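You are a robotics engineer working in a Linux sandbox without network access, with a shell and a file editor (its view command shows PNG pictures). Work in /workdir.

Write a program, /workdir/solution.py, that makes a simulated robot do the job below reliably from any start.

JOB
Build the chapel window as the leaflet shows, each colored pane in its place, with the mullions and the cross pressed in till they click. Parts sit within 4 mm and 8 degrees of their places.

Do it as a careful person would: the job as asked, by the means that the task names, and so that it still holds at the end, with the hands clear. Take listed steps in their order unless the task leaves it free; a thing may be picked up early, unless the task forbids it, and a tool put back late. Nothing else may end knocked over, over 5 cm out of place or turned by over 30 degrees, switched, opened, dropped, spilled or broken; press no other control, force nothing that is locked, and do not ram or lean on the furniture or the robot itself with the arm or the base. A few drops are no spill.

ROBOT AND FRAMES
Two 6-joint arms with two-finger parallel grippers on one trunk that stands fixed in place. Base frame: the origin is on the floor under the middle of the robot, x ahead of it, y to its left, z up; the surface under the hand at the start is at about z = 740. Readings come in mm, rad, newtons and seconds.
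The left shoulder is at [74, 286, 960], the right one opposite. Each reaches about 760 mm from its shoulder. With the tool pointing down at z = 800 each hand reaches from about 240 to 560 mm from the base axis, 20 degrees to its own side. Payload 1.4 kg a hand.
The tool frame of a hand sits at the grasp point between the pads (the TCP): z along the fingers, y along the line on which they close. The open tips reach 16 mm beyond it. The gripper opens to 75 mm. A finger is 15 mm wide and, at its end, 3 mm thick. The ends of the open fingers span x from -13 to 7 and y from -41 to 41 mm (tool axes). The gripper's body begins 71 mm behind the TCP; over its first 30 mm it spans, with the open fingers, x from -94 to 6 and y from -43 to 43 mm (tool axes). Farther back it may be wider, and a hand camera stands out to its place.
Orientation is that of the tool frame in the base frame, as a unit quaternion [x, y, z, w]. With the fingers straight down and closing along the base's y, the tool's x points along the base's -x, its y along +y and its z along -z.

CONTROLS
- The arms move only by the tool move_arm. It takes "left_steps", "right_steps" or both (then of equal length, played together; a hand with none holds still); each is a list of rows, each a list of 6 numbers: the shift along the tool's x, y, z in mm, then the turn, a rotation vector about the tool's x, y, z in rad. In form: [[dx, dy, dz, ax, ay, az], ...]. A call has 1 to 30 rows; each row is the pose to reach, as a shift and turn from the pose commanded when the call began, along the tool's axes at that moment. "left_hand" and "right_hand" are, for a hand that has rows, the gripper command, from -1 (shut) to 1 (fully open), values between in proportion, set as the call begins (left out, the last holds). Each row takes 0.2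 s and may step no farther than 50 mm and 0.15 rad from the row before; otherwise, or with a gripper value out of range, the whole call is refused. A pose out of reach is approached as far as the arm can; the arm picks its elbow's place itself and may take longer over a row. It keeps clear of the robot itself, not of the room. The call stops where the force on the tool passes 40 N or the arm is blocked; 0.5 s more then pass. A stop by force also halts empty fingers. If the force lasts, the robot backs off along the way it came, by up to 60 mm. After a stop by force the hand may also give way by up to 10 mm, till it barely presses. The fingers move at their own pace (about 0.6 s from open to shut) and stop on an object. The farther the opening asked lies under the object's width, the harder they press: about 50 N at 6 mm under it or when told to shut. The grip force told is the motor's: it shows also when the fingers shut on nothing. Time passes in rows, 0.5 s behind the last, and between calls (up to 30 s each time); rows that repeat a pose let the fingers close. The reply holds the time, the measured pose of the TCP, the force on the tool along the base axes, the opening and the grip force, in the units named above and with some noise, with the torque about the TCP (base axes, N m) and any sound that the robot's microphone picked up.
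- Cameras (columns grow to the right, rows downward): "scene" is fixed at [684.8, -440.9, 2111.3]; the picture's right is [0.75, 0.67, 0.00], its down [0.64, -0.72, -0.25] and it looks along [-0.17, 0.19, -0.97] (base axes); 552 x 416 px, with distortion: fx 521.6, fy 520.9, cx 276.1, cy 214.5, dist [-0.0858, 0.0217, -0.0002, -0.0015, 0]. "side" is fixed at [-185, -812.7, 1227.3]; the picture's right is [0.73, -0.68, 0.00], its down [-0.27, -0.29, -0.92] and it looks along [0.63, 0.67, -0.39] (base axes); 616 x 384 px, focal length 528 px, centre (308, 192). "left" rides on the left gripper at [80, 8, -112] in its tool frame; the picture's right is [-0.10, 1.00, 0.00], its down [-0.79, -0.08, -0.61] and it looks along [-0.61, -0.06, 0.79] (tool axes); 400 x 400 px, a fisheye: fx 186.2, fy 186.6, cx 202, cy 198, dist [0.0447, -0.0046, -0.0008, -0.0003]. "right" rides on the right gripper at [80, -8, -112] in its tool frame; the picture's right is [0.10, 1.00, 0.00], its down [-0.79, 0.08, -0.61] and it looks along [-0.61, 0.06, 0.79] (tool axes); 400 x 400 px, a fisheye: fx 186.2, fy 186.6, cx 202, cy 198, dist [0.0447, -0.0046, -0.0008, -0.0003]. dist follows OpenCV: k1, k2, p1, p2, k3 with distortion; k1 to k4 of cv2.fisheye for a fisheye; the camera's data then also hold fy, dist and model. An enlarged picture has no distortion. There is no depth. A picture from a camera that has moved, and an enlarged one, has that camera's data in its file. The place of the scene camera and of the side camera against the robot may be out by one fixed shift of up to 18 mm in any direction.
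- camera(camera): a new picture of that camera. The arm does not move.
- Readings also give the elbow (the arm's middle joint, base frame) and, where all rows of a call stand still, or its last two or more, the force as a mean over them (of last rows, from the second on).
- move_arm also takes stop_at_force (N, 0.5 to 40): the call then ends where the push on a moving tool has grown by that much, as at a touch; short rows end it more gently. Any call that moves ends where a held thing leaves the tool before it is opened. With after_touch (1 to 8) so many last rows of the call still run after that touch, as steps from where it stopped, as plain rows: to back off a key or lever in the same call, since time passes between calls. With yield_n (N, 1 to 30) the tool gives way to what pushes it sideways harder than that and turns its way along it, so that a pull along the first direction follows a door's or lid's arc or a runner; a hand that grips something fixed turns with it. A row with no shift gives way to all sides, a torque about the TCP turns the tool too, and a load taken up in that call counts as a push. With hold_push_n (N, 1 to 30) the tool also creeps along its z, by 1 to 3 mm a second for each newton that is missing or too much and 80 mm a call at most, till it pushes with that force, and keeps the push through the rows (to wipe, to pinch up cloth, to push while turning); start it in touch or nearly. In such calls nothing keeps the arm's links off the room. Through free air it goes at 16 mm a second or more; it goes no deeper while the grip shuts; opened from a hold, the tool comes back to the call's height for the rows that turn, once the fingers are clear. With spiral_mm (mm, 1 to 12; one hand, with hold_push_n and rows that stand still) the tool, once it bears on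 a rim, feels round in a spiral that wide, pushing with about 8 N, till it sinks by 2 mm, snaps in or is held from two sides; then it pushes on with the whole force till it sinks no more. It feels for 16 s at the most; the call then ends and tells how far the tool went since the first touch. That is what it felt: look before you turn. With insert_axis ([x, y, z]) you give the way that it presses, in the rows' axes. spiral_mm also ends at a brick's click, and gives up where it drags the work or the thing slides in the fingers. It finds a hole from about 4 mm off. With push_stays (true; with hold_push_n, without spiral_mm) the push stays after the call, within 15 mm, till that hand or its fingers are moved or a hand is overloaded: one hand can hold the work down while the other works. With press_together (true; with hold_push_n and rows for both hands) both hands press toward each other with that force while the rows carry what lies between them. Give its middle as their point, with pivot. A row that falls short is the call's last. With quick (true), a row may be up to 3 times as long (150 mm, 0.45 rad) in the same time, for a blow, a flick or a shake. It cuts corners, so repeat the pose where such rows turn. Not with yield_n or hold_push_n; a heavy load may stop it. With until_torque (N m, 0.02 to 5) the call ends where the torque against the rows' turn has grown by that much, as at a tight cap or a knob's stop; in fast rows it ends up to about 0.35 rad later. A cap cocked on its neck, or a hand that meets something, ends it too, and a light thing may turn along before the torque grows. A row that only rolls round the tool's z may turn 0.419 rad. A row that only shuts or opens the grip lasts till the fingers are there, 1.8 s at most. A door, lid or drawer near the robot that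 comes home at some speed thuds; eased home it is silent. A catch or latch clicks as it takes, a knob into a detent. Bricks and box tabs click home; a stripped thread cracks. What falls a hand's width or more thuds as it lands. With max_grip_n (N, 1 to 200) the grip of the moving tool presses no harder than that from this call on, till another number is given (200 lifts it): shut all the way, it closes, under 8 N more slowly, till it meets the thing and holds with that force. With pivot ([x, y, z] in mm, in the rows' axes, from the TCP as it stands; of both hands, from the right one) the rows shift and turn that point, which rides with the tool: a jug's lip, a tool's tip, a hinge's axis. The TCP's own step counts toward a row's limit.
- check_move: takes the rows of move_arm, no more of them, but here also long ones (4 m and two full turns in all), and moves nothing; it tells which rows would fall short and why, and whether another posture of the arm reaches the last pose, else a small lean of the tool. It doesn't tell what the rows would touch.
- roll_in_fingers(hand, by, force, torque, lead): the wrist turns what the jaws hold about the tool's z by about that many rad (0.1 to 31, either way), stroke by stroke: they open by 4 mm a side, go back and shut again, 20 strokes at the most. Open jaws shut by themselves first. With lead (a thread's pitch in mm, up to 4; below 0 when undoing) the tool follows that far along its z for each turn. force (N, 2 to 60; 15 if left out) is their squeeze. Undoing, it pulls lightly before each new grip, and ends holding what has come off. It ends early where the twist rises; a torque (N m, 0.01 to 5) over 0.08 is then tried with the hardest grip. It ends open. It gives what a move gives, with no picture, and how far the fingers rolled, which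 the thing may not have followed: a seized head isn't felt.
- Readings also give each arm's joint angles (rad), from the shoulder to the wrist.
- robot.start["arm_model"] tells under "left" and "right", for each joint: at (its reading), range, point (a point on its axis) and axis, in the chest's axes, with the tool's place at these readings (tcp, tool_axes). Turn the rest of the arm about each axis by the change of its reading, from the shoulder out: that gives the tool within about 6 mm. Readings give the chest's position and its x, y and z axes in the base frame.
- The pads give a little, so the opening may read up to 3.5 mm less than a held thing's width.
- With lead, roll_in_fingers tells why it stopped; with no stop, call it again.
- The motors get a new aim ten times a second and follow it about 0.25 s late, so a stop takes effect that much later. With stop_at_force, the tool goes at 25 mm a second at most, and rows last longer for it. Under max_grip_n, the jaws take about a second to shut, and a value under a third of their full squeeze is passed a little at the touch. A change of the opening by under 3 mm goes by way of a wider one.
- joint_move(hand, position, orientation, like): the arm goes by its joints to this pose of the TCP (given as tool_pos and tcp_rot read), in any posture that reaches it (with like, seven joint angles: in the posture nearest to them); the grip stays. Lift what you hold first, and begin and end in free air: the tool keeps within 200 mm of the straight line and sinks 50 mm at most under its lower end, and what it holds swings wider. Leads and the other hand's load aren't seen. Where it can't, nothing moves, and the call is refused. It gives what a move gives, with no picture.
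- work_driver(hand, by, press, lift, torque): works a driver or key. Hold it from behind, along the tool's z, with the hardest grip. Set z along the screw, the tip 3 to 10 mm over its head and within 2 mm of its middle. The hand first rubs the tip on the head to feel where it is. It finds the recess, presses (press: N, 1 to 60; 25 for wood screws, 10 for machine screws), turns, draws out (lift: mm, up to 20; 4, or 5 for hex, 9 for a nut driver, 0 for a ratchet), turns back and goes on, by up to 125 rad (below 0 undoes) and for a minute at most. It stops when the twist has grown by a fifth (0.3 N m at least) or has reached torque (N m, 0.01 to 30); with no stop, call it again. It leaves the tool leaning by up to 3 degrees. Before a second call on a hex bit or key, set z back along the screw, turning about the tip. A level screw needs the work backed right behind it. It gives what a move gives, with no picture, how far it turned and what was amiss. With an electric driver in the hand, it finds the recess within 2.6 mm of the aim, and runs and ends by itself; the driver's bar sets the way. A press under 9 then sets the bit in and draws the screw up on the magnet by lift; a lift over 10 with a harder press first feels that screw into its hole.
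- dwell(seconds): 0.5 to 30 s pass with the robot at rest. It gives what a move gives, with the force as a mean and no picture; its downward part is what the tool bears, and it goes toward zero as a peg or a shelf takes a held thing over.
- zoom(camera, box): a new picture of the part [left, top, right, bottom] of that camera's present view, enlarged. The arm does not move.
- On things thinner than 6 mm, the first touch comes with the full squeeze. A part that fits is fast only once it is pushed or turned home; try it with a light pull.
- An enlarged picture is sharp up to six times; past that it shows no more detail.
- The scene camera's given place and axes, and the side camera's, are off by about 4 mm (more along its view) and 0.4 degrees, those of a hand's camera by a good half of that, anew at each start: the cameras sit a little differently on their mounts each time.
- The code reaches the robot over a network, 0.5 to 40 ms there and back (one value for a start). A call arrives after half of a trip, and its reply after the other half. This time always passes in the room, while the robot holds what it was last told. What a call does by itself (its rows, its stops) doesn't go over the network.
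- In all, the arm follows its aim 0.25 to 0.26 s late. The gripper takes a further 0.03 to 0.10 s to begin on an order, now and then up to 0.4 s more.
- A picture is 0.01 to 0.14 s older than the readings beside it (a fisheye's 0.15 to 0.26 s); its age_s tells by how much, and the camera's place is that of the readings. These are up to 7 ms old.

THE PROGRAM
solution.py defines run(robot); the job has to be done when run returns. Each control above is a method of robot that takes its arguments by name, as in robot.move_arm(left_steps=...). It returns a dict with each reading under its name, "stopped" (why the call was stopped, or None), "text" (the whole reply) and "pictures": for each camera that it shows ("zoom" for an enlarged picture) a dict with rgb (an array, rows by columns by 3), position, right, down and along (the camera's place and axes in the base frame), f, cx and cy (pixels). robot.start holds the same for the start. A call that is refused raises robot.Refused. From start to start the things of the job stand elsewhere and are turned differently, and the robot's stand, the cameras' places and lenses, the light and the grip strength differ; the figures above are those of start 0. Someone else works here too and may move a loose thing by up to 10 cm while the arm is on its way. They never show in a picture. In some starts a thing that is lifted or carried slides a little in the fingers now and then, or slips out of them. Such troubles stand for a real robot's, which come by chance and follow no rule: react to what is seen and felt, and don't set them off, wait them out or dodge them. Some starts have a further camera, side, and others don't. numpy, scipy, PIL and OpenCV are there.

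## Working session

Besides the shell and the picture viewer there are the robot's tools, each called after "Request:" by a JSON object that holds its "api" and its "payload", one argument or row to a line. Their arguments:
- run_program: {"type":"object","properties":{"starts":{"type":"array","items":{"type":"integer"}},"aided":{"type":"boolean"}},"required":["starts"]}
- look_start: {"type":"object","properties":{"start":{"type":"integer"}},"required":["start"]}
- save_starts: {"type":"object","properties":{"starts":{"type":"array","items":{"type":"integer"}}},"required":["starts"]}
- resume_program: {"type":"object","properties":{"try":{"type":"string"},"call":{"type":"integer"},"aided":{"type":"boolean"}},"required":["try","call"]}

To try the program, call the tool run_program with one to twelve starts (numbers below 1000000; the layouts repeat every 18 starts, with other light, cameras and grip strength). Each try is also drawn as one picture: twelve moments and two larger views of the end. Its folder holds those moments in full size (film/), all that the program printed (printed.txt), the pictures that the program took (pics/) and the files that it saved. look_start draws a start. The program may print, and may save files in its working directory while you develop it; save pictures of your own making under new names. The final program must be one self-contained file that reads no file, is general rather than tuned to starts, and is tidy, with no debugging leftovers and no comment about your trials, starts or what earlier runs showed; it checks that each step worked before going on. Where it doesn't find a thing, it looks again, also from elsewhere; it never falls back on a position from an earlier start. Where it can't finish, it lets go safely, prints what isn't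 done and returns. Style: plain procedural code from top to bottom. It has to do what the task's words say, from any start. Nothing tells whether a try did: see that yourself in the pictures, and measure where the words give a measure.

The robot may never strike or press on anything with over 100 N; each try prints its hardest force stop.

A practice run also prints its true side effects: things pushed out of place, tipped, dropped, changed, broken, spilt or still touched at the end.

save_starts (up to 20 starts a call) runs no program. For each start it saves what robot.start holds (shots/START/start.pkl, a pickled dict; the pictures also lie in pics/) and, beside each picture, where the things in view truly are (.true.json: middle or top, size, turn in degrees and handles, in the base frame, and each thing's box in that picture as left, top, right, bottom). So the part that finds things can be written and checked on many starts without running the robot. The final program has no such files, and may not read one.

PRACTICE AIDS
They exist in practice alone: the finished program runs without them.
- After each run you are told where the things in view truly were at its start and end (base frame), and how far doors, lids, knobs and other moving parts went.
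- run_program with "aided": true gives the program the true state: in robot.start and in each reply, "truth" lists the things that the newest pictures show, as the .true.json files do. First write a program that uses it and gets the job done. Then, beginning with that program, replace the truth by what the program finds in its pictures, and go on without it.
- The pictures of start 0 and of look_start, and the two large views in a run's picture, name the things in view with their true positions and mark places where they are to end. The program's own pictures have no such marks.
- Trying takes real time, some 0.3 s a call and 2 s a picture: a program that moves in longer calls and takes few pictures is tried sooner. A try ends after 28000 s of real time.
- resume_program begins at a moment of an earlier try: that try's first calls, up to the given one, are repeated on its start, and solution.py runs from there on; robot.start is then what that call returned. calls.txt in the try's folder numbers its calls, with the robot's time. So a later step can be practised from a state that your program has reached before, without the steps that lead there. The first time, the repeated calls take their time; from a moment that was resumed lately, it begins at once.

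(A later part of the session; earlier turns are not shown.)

```bash
cd /workdir && cat src/p4_move.py src/p5_plan.py
```

```text
# ---------------------------------------------------------------- moving the arms

LAG = np.array([7.0, 27.5, 18.5, 22.0, 16.3, 12.7]) / 1000
SAG = np.array([0.0, -4.0, -3.0, 0.0, 0.0, 0.0]) / 1000
STIFFNESS = np.array([80, 80, 80, 10, 10, 10]) * 1000.0
TIPS = (0, 0, 10)
JOINT_CHOICES = np.array(list(itertools.product((0, 1), repeat=6)))
arms = {}
belief = SimpleNamespace(slots={}, cover=np.zeros((0, 0)), latched=0, tried=[], reseated=[], lost=[],
                         worked_at=np.r_[TABLE_MIDDLE, TABLE])


class Trouble(Exception):
    """A step did not work out. It names the thing that has to be looked for again, if any."""

    def __init__(self, message, missing=None):
        super().__init__(message)
        self.missing = missing


def read_joints(reply, hand):
    """The joint angles as read, sharpened by the finer reading of the tool's place."""
    joints = np.delete(reply[hand + "_joint angles"], 2)
    place = tool_at(hand, joints)[:3, 3]
    slopes = jacobian(hand, joints, place)[:3]
    return joints + slopes.T @ np.linalg.solve(slopes @ slopes.T + 125 ** 2 * np.eye(3), reply[hand + "_tool_pos"] - place)


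def make_arm(robot, hand):
    joints = read_joints(robot.start, hand)
    camera = make_view(hand, robot.start["pictures"][hand])["pose"]
    return SimpleNamespace(robot=robot, hand=hand, aim=joints, adrift=True, read=joints, offset=np.zeros(6),
                           lag=LAG.copy(), sag=SAG.copy(), mount=inverse(tool_at(hand, joints)) @ camera,
                           held=None, grip=None, width=0.0)


def follow_arm(arm):
    """Put the model of the hand, and what it holds, where the arm truly is."""
    arm.joints = arm.read + arm.offset
    arm.tool = tool_at(arm.hand, arm.joints)
    for part, side in (("palm", 0), ("finger+", 1), ("finger-", -1)):
        things[f"{arm.hand} {part}"] = {"shape": part, "pose": arm.tool @ shift(y=side * arm.opening / 2),
                                        "base": arm.hand}
    if arm.held:
        things[arm.held]["pose"] = arm.tool @ arm.grip


def note(reply):
    for hand, arm in arms.items():
        arm.read = read_joints(reply, hand)
        arm.opening, arm.force = reply[hand + "_opening"], np.array(reply[hand + "_ft_force"])
        follow_arm(arm)
    sounds = str(reply.get("heard", ""))
    belief.latched += sounds.count("snap") - sounds.count("pop")
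    return reply


def effort(hand, path):
    """How many rows of move_arm each leg of a path of joint angles takes."""
    poses = tool_at(hand, path)
    steps = step_between(poses[:-1], poses[1:])
    return np.maximum(length(steps[:, :3]) / 40, length(steps[:, 3:]) / 0.09)


def send(arm, aims, **options):
    """Command one set of joint angles after another."""
    aims = np.vstack([arm.aim, np.clip(aims, LOWEST, HIGHEST)])
    aims = np.vstack([np.linspace(a, b, int(rows) + 2)[1:] for a, b, rows in zip(aims, aims[1:], effort(arm.hand, aims))])
    for first in range(0, len(aims), 30):
        rows = step_between(tool_at(arm.hand, arm.aim), tool_at(arm.hand, aims[first:first + 30]))
        reply = note(arm.robot.move_arm(**{arm.hand + "_steps": rows.tolist()}, **options))
        arm.aim = aims[first:first + 30][-1]
        if reply["stopped"] or any("out of reach" in key for key in reply):
            arm.aim, arm.adrift = arm.read, True
            if reply["stopped"] or abs(rows).max() > 1e-6:
                raise Trouble(f"the {arm.hand} arm stopped: {reply['stopped'] or 'out of reach'}")


def resync(arm):
    """After a stop the commanded pose is unknown: set it anew."""
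    if arm.adrift:
        pose = tool_at(arm.hand, arm.read)
        note(arm.robot.joint_move(hand=arm.hand, position=pose[:3, 3].tolist(),
                                  orientation=Rotation.from_matrix(pose[:3, :3]).as_quat().tolist(),
                                  like=np.insert(arm.read, 2, 0).tolist()))
        arm.aim, arm.adrift = joints_for(arm.hand, pose), False


def bearing(arm, push=0.0):
    """What the soft joints must be told beyond their angles, to bear what is held and to push down."""
    point = things[arm.held]["pose"][:3, 3] if arm.held else apply(arm.tool, [TIPS])[0]
    lift = (WEIGHTS.get(things[arm.held]["shape"], 0.0) if arm.held else 0.0) - push
    return arm.sag + jacobian(arm.hand, arm.joints, point)[2] * lift / STIFFNESS


def drive(arm, path, push=0.0, learn=False, **options):
    """Go along true joint angles, leading each joint by the friction that holds it back."""
    if np.isnan(path).any():
        raise Trouble(f"the {arm.hand} arm does not reach")
    resync(arm)
    place, way, aims = arm.read, np.zeros(6), []
    for goal in np.array(path) - arm.offset:
        moves = abs(goal - place) > 0.0005
        way, place = np.where(moves, np.sign(goal - place), way), np.where(moves, goal, place)
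        aims.append(place + way * arm.lag)
    take_up = arm.read + 0.8 * np.sign(aims[0] - arm.read) * arm.lag
    send(arm, np.array([take_up, *aims, aims[-1], aims[-1], place]) + bearing(arm, push), **options)
    if learn:
        short = np.clip(place - arm.read, -0.008, 0.008) * abs(way)
        arm.lag = np.clip(arm.lag + 0.25 * short * way, 0.6 * LAG, 1.6 * LAG)
        arm.sag = arm.sag + 0.25 * short


def eased(hand, corners, pace=1.0):
    """Joint angles along a path with corners, starting and ending gently."""
    fine = np.vstack([np.linspace(a, b, 8, endpoint=False) for a, b in zip(corners, corners[1:])] + [corners[-1]])
    done = np.r_[0, np.cumsum(effort(hand, fine) + 1e-9)]
    parts = np.linspace(0, np.pi, int(1.6 * done[-1] / pace) + 5)[1:]
    return np.stack([np.interp(done[-1] * (1 - np.cos(parts)) / 2, done, column) for column in fine.T], -1)


def slide(arm, goal, pace=0.4):
    """Take the tool to a pose in a straight line."""
    step = step_between(arm.tool, goal)
    corners = joints_for(arm.hand, np.array([arm.tool @ from_step(step * part) for part in np.linspace(0, 1, 7)]))
    if np.isnan(corners).any():
        raise Trouble(f"the {arm.hand} arm does not reach")
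    drive(arm, eased(arm.hand, corners, pace))


def lift(arm, rise):
    """Take a hand straight up, or up and back where the arm does not reach that high."""
    for up, back in itertools.product((rise, rise / 2), (0, 15, 30, 45)):
        goal = shift(z=up) @ arm.tool @ shift(z=-back)
        if leeway(joints_for(arm.hand, goal)) > 0:
            return slide(arm, goal)


def settle(arm, goal, tip, within, turn_within, lean=(0.0, 0.0)):
    """Nudge a few joints at a time till a point of the tool (tip, in its frame) is where the goal puts it.

    The height matters less: the point may lie a little off along an upright or leaning line.
    Tells whether it was about there already.
    """
    weigh = np.diag(1 / np.array([within, within, max(within, 2.0), *[turn_within] * 3]))
    weigh[:2, 2] = -np.array(lean) / within
    for count in range(10):
        here, there = apply(arm.tool, [tip])[0], apply(goal, [tip])[0]
        miss = weigh @ np.r_[there - here, Rotation.from_matrix(goal[:3, :3] @ arm.tool[:3, :3].T).as_rotvec()]
        if max(length(miss[:3]), length(miss[3:])) < (1 if count else 1.3):
            break
        slopes = weigh @ jacobian(arm.hand, arm.joints, here) * JOINT_CHOICES[1:, None]
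        nudges = np.linalg.pinv(slopes) @ miss
        left = length(miss - np.einsum("kij,kj->ki", slopes, nudges)) ** 2 + (slopes ** 2).sum((1, 2)) * 0.0012 ** 2
        drive(arm, arm.joints + np.linspace(0, 1, 4)[1:, None] * nudges[left.argmin()], learn=True)
    return count == 0


def shoulder_lean(arm, point):
    """How far a point goes sideways for each mm that the shoulder alone lifts it."""
    slopes = jacobian(arm.hand, arm.joints, point)[:3, 1]
    return slopes[:2] / slopes[2]


def dip(arm, point, drop, push):
    """Lower a point by the shoulder alone, while friction keeps the other joints still."""
    nudge = -drop / jacobian(arm.hand, arm.joints, point)[2, 1] * np.eye(6)[1]
    drive(arm, arm.joints + np.linspace(0, 1, 5)[1:, None] * nudge, push)


def finger_order(arm, opening):
    return {} if opening is None else {arm.hand + "_hand": float(np.clip(opening / 37.5 - 1, -1, 1))}


def set_fingers(arm, opening):
    resync(arm)
    send(arm, [arm.aim] * 4, **finger_order(arm, opening))


# ---------------------------------------------------------------- planning

PARKED = np.array([-1.25, 0.0, 1.3, 1.2, 1.57, 0.0])
FINGER_BALLS = [(x, side * thick, z, radius, side)
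                for z, inner, count, thick, radius in [(14.5, -7.5, 3, 1.5, 1.5), (8, -12, 4, 2, 2.5), (2, -16, 4, 2.5, 3.5),
                                                       (-5, -21, 5, 3, 4.5), (-13, -25, 5, 4, 6), (-23, -31, 4, 6, 9),
                                                       (-35, -38, 4, 9, 13), (-52, -52, 3, 13, 18)]
                for x in np.linspace(inner, 6 - thick, count) for side in (1, -1)]
BODY_BALLS = [(x, y, -94, 32, 0) for x in (-72, -44, -16) for y in (-28, 0, 28)] + [
    (-44, 0, -130, 42, 0), (-44, 0, -166, 45, 0), (80, 0, -112, 30, 0), (50, 0, -125, 22, 0), (20, 0, -135, 22, 0)]
BALLS = np.array(FINGER_BALLS + BODY_BALLS)
FOREARM = [(x, 0, 60) for x in (65, 125, 185, 245)]
NO_LOAD = np.zeros((0, 3))


def gaps(centres, radii, ignore):
    """How far balls are from the table and the known things, up to 40 mm."""
    radii = np.broadcast_to(radii, centres.shape[:-1])
    room = np.minimum(centres[..., 2] - TABLE - radii, 40)
    for name, thing in things.items():
        if name not in ignore and thing["base"] not in ignore:
            form = SHAPES[thing["shape"]]
            corners = apply(thing["pose"], form["points"])
            near = np.maximum(corners.min(0) - centres, centres - corners.max(0)).max(-1) - radii < room
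            local = apply(inverse(thing["pose"]), centres[near])
            for part in form["solids"]:
                outside = (local @ part["planes"][:, :3].T + part["planes"][:, 3]).max(-1, initial=-1e3)
                room[near] = np.minimum(room[near], outside - radii[near])
    return room


def ball_gaps(hand, joints, opening, load=NO_LOAD):
    """The room round the fingers, the body of the hand, the forearm and a load (points in the tool's frame)."""
    frames = links(hand, joints)
    centres = [apply(frames[-1], BALLS[:, :3] + BALLS[:, 4:] * [0, opening / 2, 0]), apply(frames[2], FOREARM),
               apply(frames[-1], load)]
    return gaps(np.concatenate(centres, -2), np.r_[BALLS[:, 3], [45] * len(FOREARM), np.zeros(len(load))], SIDE)


def clearance(hand, joints, opening, load=NO_LOAD):
    return ball_gaps(hand, joints, opening, load).min(-1)


def load_of(arm):
    if not arm.held:
        return NO_LOAD
    points = SHAPES[things[arm.held]["shape"]]["edges"]["at"]
    return apply(arm.grip, points[::1 + len(points) // 70])


def route(arm, goal):
    """Corners of a path of joint angles that keeps clear, a hand's width or two over the table."""
    start, best, least = arm.joints, None, np.inf
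    ends = clearance(arm.hand, np.array([start, goal]), arm.opening, load_of(arm))
    for margin, scatter in itertools.product((1.0, 0.6, 0.2), (0.0, 0.1, 0.2, 0.35, 0.5, 0.7)):
        parts = np.sort(chance.beta(0.6, 0.6, (40, 2, 1)), 1)
        vias = start + (goal - start) * parts + chance.normal(size=(40, 2, 6)) * scatter
        rises = chance.uniform(0, 150, (40, 1)) * (np.arange(40) > 0)[:, None]
        vias = joints_for(arm.hand, shift(z=rises) @ tool_at(arm.hand, vias))
        for via in vias[leeway(vias).min(1) > 0][:20]:
            corners = np.array([start, *via, goal])
            rows = effort(arm.hand, corners)
            if rows.sum() > least:
                continue
            path = np.vstack([np.linspace(a, b, int(2 * n) + 3) for a, b, n in zip(corners, corners[1:], rows)])
            tools = tool_at(arm.hand, path)
            way = np.r_[0, np.cumsum(length(np.diff(tools[:, :3, 3], axis=0)))]
            wanted = np.minimum(ends[0] + 0.15 * margin * way, ends[1] + 0.15 * margin * (way[-1] - way)) - 2
            wanted = np.minimum(wanted, 8 + 14 * margin)
            room = clearance(arm.hand, path, arm.opening, load_of(arm))
            lowest = apply(tools, np.vstack([[0, 0, 16], load_of(arm)]))[..., 2].min(1)
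            cost = rows.sum() * (1 + (ramp(lowest, 915, 800) + 3 * ramp(lowest, 1000, 1200) + ramp(room, 40, 15)).mean())
            if (room > wanted).all() and cost < least:
                best, least = corners, cost
        if best is not None:
            return best
    raise Trouble(f"there is no free way for the {arm.hand} arm")


def travel(arm, goal, opening=None):
    """Go to joint angles through free air, with the other arm out of the way."""
    other = arms[OTHER[arm.hand]]
    if goal is not PARKED and abs(other.joints - PARKED).max() > 0.2:
        travel(other, PARKED)
    drive(arm, eased(arm.hand, route(arm, goal)), **finger_order(arm, opening))
    doubt(arm.hand, [0.003] * 6)


def viewpoint(arm, point, distance, swing, slant):
    """Joint angles from which the hand's camera sees a point past the fingers, and their cost."""
    ahead = np.arctan2(point[1] - 300 * SIDE[arm.hand], point[0] - 60)
    yaw, tilt, far = np.array(list(itertools.product(np.arange(-60, 61, 20) * DEG, np.arange(-20, 51, 10) * DEG,
                                                     (0, 40, 80, 120, 200, 300)))).T
    poses = (shift(*point) @ turn(Z, ahead + yaw) @ turn(Y, -tilt) @ DOWN @ turn(Y, -16 * DEG)
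             @ shift(z=-distance - far) @ turn(Y, 16 * DEG) @ shift(*-arm.mount[:3, 3]))
    joints = joints_for(arm.hand, poses)
    cost = abs(yaw - swing) + abs(tilt - slant) + far / 80 + 3 * ramp(leeway(joints), 0.3, 0.05)
    rows = np.flatnonzero(leeway(joints) > 0.05)
    cost[leeway(joints) <= 0.05] = np.inf
    cost[rows[clearance(arm.hand, joints[rows], arm.opening) < 30]] = np.inf
    return joints[cost.argmin()], cost.min()


# For each kind of part, the ways to hold it: the turn of the closing line from the part's y, the
# width, how low the finger tips go, where they stop if the part lies, the pad's height, a cost, and
# for a fallen part from which other side the fingers come.
GRIPS = {"light": [(0, 38, 7.5, 8, 10, 0.0, 0)],
         "mullion": [(90, 16, 119, 9, 30, 0.0, 0), (0, 18, 119, 8, 30, 0.15, 0), (90, 16, 139, 0, 10, 1.0, 0),
                     (90, 16, 50, 9, 30, 0.5, 180), (0, 18, 50, 8, 30, 0.5, 180)],
         "pane": [(90, 56, 20, 2.5, 20, 0.0, 0), (0, 5, 20, 0, 20, 1.0, 0), (90, 40, 20, 2.5, 20, 0.5, 90)],
         "gable": [(90, 28, 58, 8, 12, 0.0, 0), (0, 30, 35, 0, 25, 1.2, 0)],
         "crown": [(0, 26, 56, 0, 12, 0.0, 0)],
         "cross": [(0, 10, 38, 0, 28, 0.0, 0), (90, 38, 39, 5, 12, 0.1, 0),
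                   (0, 10, 25, 5, 20, 0.5, 180), (90, 10, 25, 5, 20, 0.5, 180)]}


def grasps_for(yaw, width, floor, far_side, pad, cost, side):
    """Tool poses in the part's frame for one way to hold it, with their costs."""
    tilt = np.arange(-130, 131, 8) * DEG + 2 * DEG
    upright = np.clip(pad / 2 * np.tan(np.clip(tilt - 20 * DEG, -1, 1)), -8, 8)
    lying = np.sign(tilt) * (far_side - 1 - 6.7 * abs(np.cos(tilt)))
    wanted = np.r_[abs(tilt) < 100 * DEG, (abs(tilt) > 40 * DEG) & (far_side > 0)]
    tilt, across, extra = np.tile(tilt, 2)[wanted], np.r_[upright, lying][wanted], np.repeat([0, 0.8], len(tilt))[wanted]
    poses = (shift(z=floor) @ turn(Y, side * DEG) @ turn(Z, yaw * DEG) @ shift(across, 0, 6.7 * abs(np.sin(tilt)))
             @ turn(Y, -tilt) @ DOWN @ shift(0.7, 0, -15.6))
    return poses, cost + extra + abs(tilt - 22 * DEG) + 3 * ramp(tilt, 0, -40 * DEG)


def gape(width):
    return min(75, width + 14)


def working_costs(arm, tools, opening, care=1.0):
    """How awkward it is to work at tool poses and straight above them; infinite where it can't be done."""
    joints = joints_for(arm.hand, shift(z=np.array([0, 16, 55])[:, None, None]) @ tools)
    room = leeway(joints - arm.offset).min(0)
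    within = room > 0.05 * care
    costs = np.where(within, 1.5 * ramp(room, 0.35, 0.05) ** 2, np.inf)
    fingers, body = (part.min((0, 2)) for part in np.split(ball_gaps(arm.hand, joints[:, within], opening),
                                                           [len(FINGER_BALLS)], -1))
    costs[within] += np.where((fingers > 1.2 * care - 1) & (body > 4 * care), 1.5 * ramp(body, 22, 4), np.inf)
    return costs


def has_fallen(name):
    return (things[name]["pose"] @ SYMMETRIES[kind_of(name)])[:, 2, 2].max() < 0.9


def holds(name, pose):
    """For each arm and grip, the cost of holding a part at a pose, by symmetry and grasp."""
    at_rest, things[name]["pose"] = things[name]["pose"], pose
    poses, costs = pose @ SYMMETRIES[kind_of(name)][:, None], {}
    for hand, grip in itertools.product(SIDE, GRIPS[kind_of(name)]):
        tools = poses @ grasps_for(*grip)[0]
        usable = has_fallen(name) or not grip[-1]
        costs[hand, grip] = working_costs(arms[hand], tools, gape(grip[1])) if usable else np.full(tools.shape[:2], np.inf)
    things[name]["pose"] = at_rest
    return costs


def cheapest(moves):
    return min(moves, key=lambda move: move.cost, default=SimpleNamespace(cost=np.inf))


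def best_move(name, taking, leaving, place):
    """The best arm and grasp that do both for taking a part and for leaving it."""
    moves = []
    for hand, grip in taking:
        grasps, costs = grasps_for(*grip)
        costs = costs + taking[hand, grip].min(0) + leaving[hand, grip].min(0)
        k = costs.argmin()
        moves.append(SimpleNamespace(cost=costs[k] + 0.5 * belief.tried.count((name, hand, grip)), name=name,
                                     arm=arms[hand], grip=grip, place=place,
                                     grasp=SYMMETRIES[kind_of(name)][taking[hand, grip][:, k].argmin()] @ grasps[k]))
    return cheapest(moves)


def make_place(shape_name, pose, on=None, entry=0.0, release=0.0, span=30.0, catch=False):
    """Where a part goes: how far above its seat it enters and is let go, and how wide the mouth is."""
    return SimpleNamespace(shape=shape_name, pose=pose, on=on, entry=entry, release=release, span=span,
                           catch=catch, part=None)


def place_pose(place, rise=0.0):
    return shift(z=rise) @ (things[place.on]["pose"] if place.on else np.eye(4)) @ place.pose


def direct_move(name, place, widths=None):
    taking = {(hand, grip): costs for (hand, grip), costs in holds(name, things[name]["pose"]).items()
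              if not widths or grip[1] in widths}
    return best_move(name, taking, holds(name, place_pose(place, place.release)), place)


def free_spots(name, or_lying, away_from=()):
    """Places on the bare table where a part can be left for a while."""
    view, shape_name, spots = scene_view(), things[name]["shape"], []
    for rest in RESTS[kind_of(name)][:3 if or_lying else 1]:
        points = apply(rest, SHAPES[shape_name]["points"])
        low, high = points.min(0), points.max(0)
        half, rest = (high - low) / 2 + 28, shift(*-(low + high)[:2] / 2, -low[2]) @ rest
        probes = [(x * half[0], y * half[1], 0) for x in np.linspace(-1, 1, 9) for y in np.linspace(-1, 1, 9)]
        poses = on_table(*chance.uniform((250, -520, -np.pi), (640, 560, np.pi), (1500, 3)).T)
        bare = (sample(paint_map(view, "table"), project(view, apply(poses, probes))) > 0.3).mean(1) > 0.95
        bare &= gaps(apply(poses @ shift(z=12), probes), 0, [name, *SIDE]).min(1) > 3
        for point in away_from:
            bare &= length(poses[:, :2, 3] - point[:2]) > 200
        spots += [make_place(shape_name, pose @ rest) for pose in poses[bare][:150]]
    return spots


def move_by_table(names, place, away_from=()):
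    """The first of the moves that take one of some like parts to a place, with a new grasp after each."""
    taking = {name: holds(name, things[name]["pose"]) for name in names}
    spots = free_spots(names[0], any(map(has_fallen, names)), away_from)
    between = [holds(names[0], spot.pose) for spot in spots]
    leaving = holds(names[0], place_pose(place, place.release))
    for _ in range(3):
        onward = [1.5 + best_move(names[0], costs, leaving, place).cost for costs in between]
        leaving = {key: np.vstack([leaving[key], *(costs[key] + more for costs, more in zip(between, onward))]).min(0)[None]
                   for key in leaving}
    moves = []
    for name, (spot, costs, more) in itertools.product(names, zip(spots, between, onward)):
        moves.append(best_move(name, taking[name], costs, spot))
        moves[-1].cost += more
    return cheapest(moves)


def in_the_way(name, place, others):
    """The fewest of some other parts without which a part can be taken to a place."""
    for count in range(1, len(others) + 1):
        costs = {}
        for gone in itertools.combinations(others, count):
            move_things(gone, shift(z=-500))
            costs[gone] = direct_move(name, place).cost
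            move_things(gone, shift(z=500))
        if min(costs.values()) < 3:
            return min(costs, key=costs.get)
    return ()
```

```bash
cd /workdir && cat src/p6_look.py
```

```text
# ---------------------------------------------------------------- keeping track of things and arms

def doubt(key, spread):
    """Grow the uncertainty of an arm's joint offsets or of a thing's pose."""
    if key not in belief.slots:
        belief.slots[key] = len(belief.cover) + np.arange(6)
        belief.cover = np.pad(belief.cover, (0, 6))
    rows = belief.slots[key]
    belief.cover[rows, rows] += np.square(spread)


def group(base):
    """A thing and all that stands on it."""
    return [name for name, thing in things.items() if thing["base"] == base]


def picture(arm):
    view = make_view(arm.hand, arm.robot.camera(camera=arm.hand)["pictures"][arm.hand])
    view["pose"] = arm.tool @ arm.mount
    return view


def close_up(arm, view, points):
    """An enlarged picture of the part of a hand's view that holds the points."""
    pixels = project(view, points)
    half = np.clip(np.ptp(pixels, axis=0).max() / 2 + 8, 34, 120)
    middle = np.clip((pixels.min(0) + pixels.max(0)) / 2, half + 20, 380 - half)
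    box = np.r_[middle - half, middle + half].tolist()
    zoom = make_view(arm.hand, arm.robot.zoom(camera=arm.hand, box=box)["pictures"]["zoom"])
    zoom["pose"] = view["pose"]
    return zoom


def sight(arm, base, views, turns=(0.0,), enough=0.5):
    """Fit a group to a hand's pictures, and share the correction between the things and the arms."""
    names, before, centre = group(base), things[base]["pose"], things[base]["pose"][:3, 3]
    doubt(arm.hand, [0.001] * 6)
    slopes = np.zeros((6, len(belief.cover)))
    slopes[:, belief.slots[base]] = np.eye(6)
    slopes[:, belief.slots[arm.hand]] = -jacobian(arm.hand, arm.joints, centre)
    expected = slopes @ belief.cover @ slopes.T + np.diag([0.5] * 3 + [0.001] * 3) ** 2
    fits = []
    for angle in turns:
        flip = before @ turn(Z, angle) @ inverse(before)
        move_things(names, flip)
        fits.append((*fit(names, views, centre, np.linalg.cholesky(expected)), flip))
        move_things(names, inverse(flip))
    move, found, left, flip = max(fits, key=lambda result: result[1])
    if found < enough:
        return False
    move_things(names, flip)
    seen_from = inverse(move @ things[base]["pose"]) @ arm.tool
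    gain = belief.cover @ slopes.T @ inverse(expected)
    change = gain @ step_between(shift(*centre), move @ shift(*centre))
    belief.cover += gain @ (left @ left.T - expected) @ gain.T
    for key, rows in belief.slots.items():
        if key in arms:
            arms[key].offset = arms[key].offset + change[rows]
        elif group(key):
            move_things(group(key), correction(change[rows], things[key]["pose"][:3, 3]))
    exact = joints_for(arm.hand, things[base]["pose"] @ seen_from) - arm.read
    arm.offset = exact if abs(exact - arm.offset).max() < 0.03 else arm.offset
    follow_arm(arm)
    for view in views:
        view["pose"] = arm.tool @ arm.mount
    return True


def refit(name, views, frame, spreads, enough=0.4):
    """Fit one part alone, free to shift and turn in a frame; a wider spread has to fit clearly better."""
    axes, best, most = np.kron(np.eye(2), frame[:3, :3]), None, 0.0
    for spread, margin in zip(spreads, (0.0, 0.04, 0.12)):
        if most + margin < 1:
            move, found, _ = fit([name], views, frame[:3, 3], axes * spread)
            if found > max(enough, most + margin):
                best = move
            most = max(most, found)
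    if best is not None:
        move_things([name], best)
    return best is not None


def find_mount(arm, view):
    """Correct the camera's place on the hand by where it sees the fingers."""
    names = [arm.hand + " finger+", arm.hand + " finger-"]
    move, found, _ = fit(names, [view], arm.tool[:3, 3], np.eye(6)[:, :3] * 2.5)
    if found > 0.5:
        arm.mount = inverse(move @ arm.tool) @ arm.tool @ arm.mount


# ---------------------------------------------------------------- finding the things

def rider(shape_name, pose):
    return {"shape": shape_name, "pose": pose}


KIT = {
    "plinth": {},
    "pane rack": {f"pane {k + 1}": rider("tinted pane", shift(x, y, RACK_FLOOR)) for k, (x, y) in enumerate(PANE_SLOTS)},
    "mullion rack": {f"mullion {k + 1}": rider("mullion", shift(x, y, RACK_FLOOR)) for k, (x, y) in enumerate(RACK_SOCKETS)},
    "gable": {},
    "holder": {"cross": rider("cross", shift(z=RACK_FLOOR))},
    "light 1": {},
    "light 2": {},
}
RACKS = ("plinth", "pane rack", "mullion rack", "holder")
NOWHERE = shift(z=-500)
LOOK_ALIKE_TURNS = {"plinth": (0, np.pi), "holder": (0, np.pi / 2)}


def places_for(base, view, count):
    """Where a picture may show a thing with what stands on it, leaving out places that are taken."""
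    back = inverse(things[base]["pose"])
    members = [rider(things[name]["shape"], back @ things[name]["pose"]) for name in group(base)]
    yaws = [0.0] if kind_of(base) == "light" else np.arange(0, 180, 15 if base == "holder" else 5) * DEG
    places = [pose for _, pose in likely_places(view, members, yaws, count + 4)]
    return [pose for pose in places if gaps(apply(pose, [(0, 0, 12)]), 0, [base, *SIDE])[0] > 5][:count]


def set_down(base, pose):
    """Believe a group to stand at a pose, and forget what was known of its place."""
    move_things(group(base), pose @ inverse(things[base]["pose"]))
    doubt(base, [0] * 6)
    belief.cover[belief.slots[base]] = belief.cover[:, belief.slots[base]] = 0


def scene_view():
    """A picture from above, with the camera's place set right by the things that are known."""
    view = make_view("scene", arms["left"].robot.camera(camera="scene")["pictures"]["scene"])
    names = [name for base in RACKS if base not in belief.lost for name in group(base)]
    if names:
        move, found, _ = fit(names, [view], np.array([*TABLE_MIDDLE, TABLE]), np.diag([10, 10, 8, 0.005, 0.005, 0.01]))
        view["pose"] = inverse(move) @ view["pose"] if found > 0.4 else view["pose"]
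    return view


def look_over(point, distance=290, swing=0.0, slant=15 * DEG):
    """Take a picture of a point with the hand that gets there best."""
    views = [(*viewpoint(arm, point, distance, swing, slant), arm) for arm in arms.values() if not arm.held]
    joints, cost, arm = min(views, key=lambda view: view[1] + abs(point[1] - 300 * SIDE[view[2].hand]) / 300)
    if not np.isfinite(cost):
        raise Trouble("no hand gets a view of the place")
    travel(arm, joints)
    return arm, picture(arm)


def confirm(base):
    """Check from near by that a thing is about where it is believed to be."""
    doubt(base, [10, 10, 0, 0, 0, 0 if kind_of(base) == "light" else 0.06 + 0.15 * (base == "holder")])
    for swing in (0.0, 0.7):
        arm, view = look_over(things[base]["pose"][:3, 3] + [0, 0, 30], swing=swing)
        if sight(arm, base, [view], LOOK_ALIKE_TURNS.get(base, (0,))):
            return True
    return False


def search_views(near):
    """Pictures of the table: from above with the arms parked, and then from the hands."""
    for arm in arms.values():
        travel(arm, PARKED)
    yield scene_view()
    points = [np.array([x, y, TABLE]) for x in (330, 560) for y in (-330, -110, 110, 330)]
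    for point in sorted(points, key=lambda point: length(point - near)):
        yield look_over(point, 330)[1]


def search_rack(base):
    """Look for a thing that stands upright, but not where it was believed to."""
    tried, believed = [], things[base]["pose"]
    for view in search_views(believed[:3, 3]):
        for pose in places_for(base, view, 2):
            if sum(length(pose[:3, 3] - other) < 25 for other in tried) < 2:
                tried.append(pose[:3, 3])
                set_down(base, pose)
                if confirm(base):
                    return
                set_down(base, believed)
    raise Trouble(f"the {base} was not found", base)


def middle_of(name):
    points = SHAPES[things[name]["shape"]]["points"]
    return apply(things[name]["pose"], [(points.min(0) + points.max(0)) / 2])[0]


def outline_of(name):
    return apply(things[name]["pose"], SHAPES[things[name]["shape"]]["points"])


def best_pose(name, poses, views, spread):
    """Fit a part from several poses and keep the best; gives the share of its outline that was found."""
    fits = []
    for pose in poses:
        things[name]["pose"] = pose
        move, found, _ = fit([name], views, middle_of(name), np.diag(spread))
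        move_things([name], move)
        fits.append((found * (gaps(middle_of(name)[None] + [0, 0, 5], 0, [name, *SIDE])[0] > 0), move @ pose))
    found, things[name]["pose"] = max(fits, key=lambda result: result[0])
    return found


def bed_down(name):
    """Square up a part that lies about as it would at rest, and put it on what is just under it."""
    pose, middle = things[name]["pose"], middle_of(name)
    ups = (RESTS[kind_of(name)][:, None] @ SYMMETRIES[kind_of(name)])[..., 2, :3].reshape(-1, 3) @ pose[:3, :3].T
    tilt = np.cross(ups[ups[:, 2].argmax()], [0, 0, 1])
    level = length(tilt) < 0.08
    move_things([name], correction(np.r_[0, 0, 0, tilt * level], middle))
    gap = gaps(outline_of(name), 0, [name, *SIDE]).min()
    set_down(name, shift(z=-gap * (abs(gap) < 10)) @ things[name]["pose"])
    doubt(name, [3, 3, 0, 0, 0, 0.03] if level else [3, 3, 1, 0.03, 0.03, 0.03])


def sight_racks(arm, view, point):
    """Set a hand's place right by the racks round a point."""
    for base in RACKS:
        if length((things[base]["pose"][:3, 3] - point)[:2]) < 250 and base not in belief.lost:
            sight(arm, base, [view])


def look_near(point, swing, slant):
    arm, view = look_over(point, 240, swing, slant)
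    sight_racks(arm, view, point)
    return arm, view


def pin_down(name, arm, view, swing):
    """Tell from close-ups of its ends which way up a part lies, and check its pose from another side."""
    if kind_of(name) != "light":
        heights = SHAPES[things[name]["shape"]]["points"][:, 2]
        ends = [close_up(arm, view, outline_of(name)[heights == z]) for z in (heights.min(), heights.max())]
        half = shift(z=heights.max() / 2)
        turns = half @ turn(X, np.array([0, 0, 180, 180]) * DEG) @ turn(Z, np.array([0, 90, 0, 90]) * DEG) @ inverse(half)
        if best_pose(name, things[name]["pose"] @ turns, ends, [1, 1, 3, 0.02, 0.02, 0.02]) < 0.55:
            return False
    bed_down(name)
    arm, view = look_over(middle_of(name), 240, swing + 0.7, 35 * DEG)
    return sight(arm, name, [view, close_up(arm, view, outline_of(name))], enough=0.55)


def still_there(name):
    """Look for a part about where it is believed to be: it may have shifted, or stick askew."""
    arm, view = look_near(middle_of(name), 0.0, 30 * DEG)
    return (refit(name, [view], shift(*middle_of(name)), [(6, 6, 6, 0.1, 0.1, 0.1)], 0.55)
            and pin_down(name, arm, view, 0.0))


def locate(name, point, swing):
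    """Look near a point for a part that may lie in any way."""
    arm, view = look_near(point, swing, (15 + 20 * abs(swing)) * DEG)
    for pixels in stray_patches(view, SHAPES[things[name]["shape"]]["solids"][0]["paint"], point)[:2]:
        middle = pixels.mean(0)
        zoom = close_up(arm, view, at_height(view, middle + 1.5 * (pixels - middle), 0))
        for wobble in (0.0, 0.3):
            things[name]["pose"] = NOWHERE
            poses = likely_poses(zoom, name, project(zoom, at_height(view, [middle], 0))[0], wobble)
            if best_pose(name, poses, [zoom], [2, 2, 6, 0.01 + wobble / 3, 0.01 + wobble / 3, 0.06]) > 0.65:
                return pin_down(name, arm, view, swing)
    return False


def search_part(name):
    """Look for a part that has fallen or was moved: where it last was, and then wherever its paint shows."""
    things[name]["base"], last, tried = name, belief.worked_at, []
    if things[name]["pose"][2, 3] > 0:
        last = belief.worked_at = np.r_[middle_of(name)[:2], TABLE + 15]
        if still_there(name):
            return
    things[name]["pose"] = NOWHERE
    for view in search_views(last):
        patches = stray_patches(view, SHAPES[things[name]["shape"]]["solids"][0]["paint"], last)
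        for point in [at_height(view, [pixels.mean(0)], 15)[0] for pixels in patches[:2]] + [last] * (not tried):
            visits = sum(length(point - other) < 40 for other in tried)
            tried.append(point)
            if visits < 3 and locate(name, point, (0.0, -0.7, 0.5)[visits]):
                return
            things[name]["pose"] = NOWHERE
    raise Trouble(f"{name} was not found", name)


def find_stands(view):
    """The leaflet's stand, and one that turns its back on the robot, rise behind the kit."""
    for name, facing in (("leaflet stand", -90), ("other stand", 90)):
        taken = [thing["pose"][:3, 3] for thing in things.values() if thing["shape"] == "stand"]
        yaws, fits = (facing + np.arange(-24, 25, 4)) * DEG, []
        for _, pose in likely_places(view, [rider("stand", np.eye(4))], yaws, 4, (755, 50), (195, 650), 8.0):
            if all(length(pose[:3, 3] - other) > 300 for other in taken):
                things[name] = {"shape": "stand", "pose": pose, "base": name}
                move, found, _ = fit([name], [view], pose[:3, 3], np.eye(6)[:, [0, 1, 5]] * [25, 25, 0.06])
                fits.append((found, move @ pose))
        if fits:
            things[name]["pose"] = max(fits, key=lambda result: result[0])[1]


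def name_panes():
    """Tell by its paint which pane stands in each slot of the rack."""
    paints, names = [paint for row in PANE_ROWS for paint in row], list(KIT["pane rack"])
    probes = [(x, 0, z) for x in range(-22, 23, 4) for z in (28, 33, 38)]
    match = np.zeros((len(paints), len(names)))
    for count, swing in enumerate((0.0, 0.7, -0.7)):
        arm, view = look_over(things["pane rack"]["pose"][:3, 3] + [0, 0, 30], swing=swing)
        if not sight(arm, "pane rack", [view]):
            raise Trouble("the pane rack is not where it was", "pane rack")
        pixels = np.array([project(view, apply(things[name]["pose"], probes)) for name in names])
        match += np.array([sample(paint_map(view, paint), pixels).mean(1) for paint in paints])
        chosen = linear_sum_assignment(-match)
        if np.sort(match[chosen])[1] > 0.35 * (count + 1):
            break
    for k, slot in zip(*chosen):
        things[names[slot]]["shape"] = paints[k] + " pane"


def wake(robot):
    """Set up the models of the arms, and of their cameras."""
    for hand in SIDE:
        arms[hand] = make_arm(robot, hand)
        doubt(hand, [0.02, 0.02, 0.02, 0.04, 0.04, 0.04])
    things["shelf"] = {"shape": "shelf", "pose": np.eye(4), "base": "shelf"}
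    note(robot.start)
    for arm in arms.values():
        view = make_view(arm.hand, robot.start["pictures"][arm.hand])
        learn_cast(view)
        find_mount(arm, view)


def survey():
    """Find the kit: roughly from above, with the arms parked, and then from near by."""
    for arm in arms.values():
        travel(arm, PARKED)
    view = scene_view()
    learn_cast(view)
    find_stands(view)
    for base, riders in KIT.items():
        things[base] = {"shape": base.rstrip(" 12"), "pose": np.eye(4), "base": base}
        things.update({name: dict(part, base=base) for name, part in riders.items()})
        set_down(base, NOWHERE)
        for pose in places_for(base, view, 1):
            set_down(base, pose)
    for base in KIT:
        if things[base]["pose"][2, 3] < 0 or not confirm(base):
            set_down(base, NOWHERE)
            belief.lost.append(base)
```

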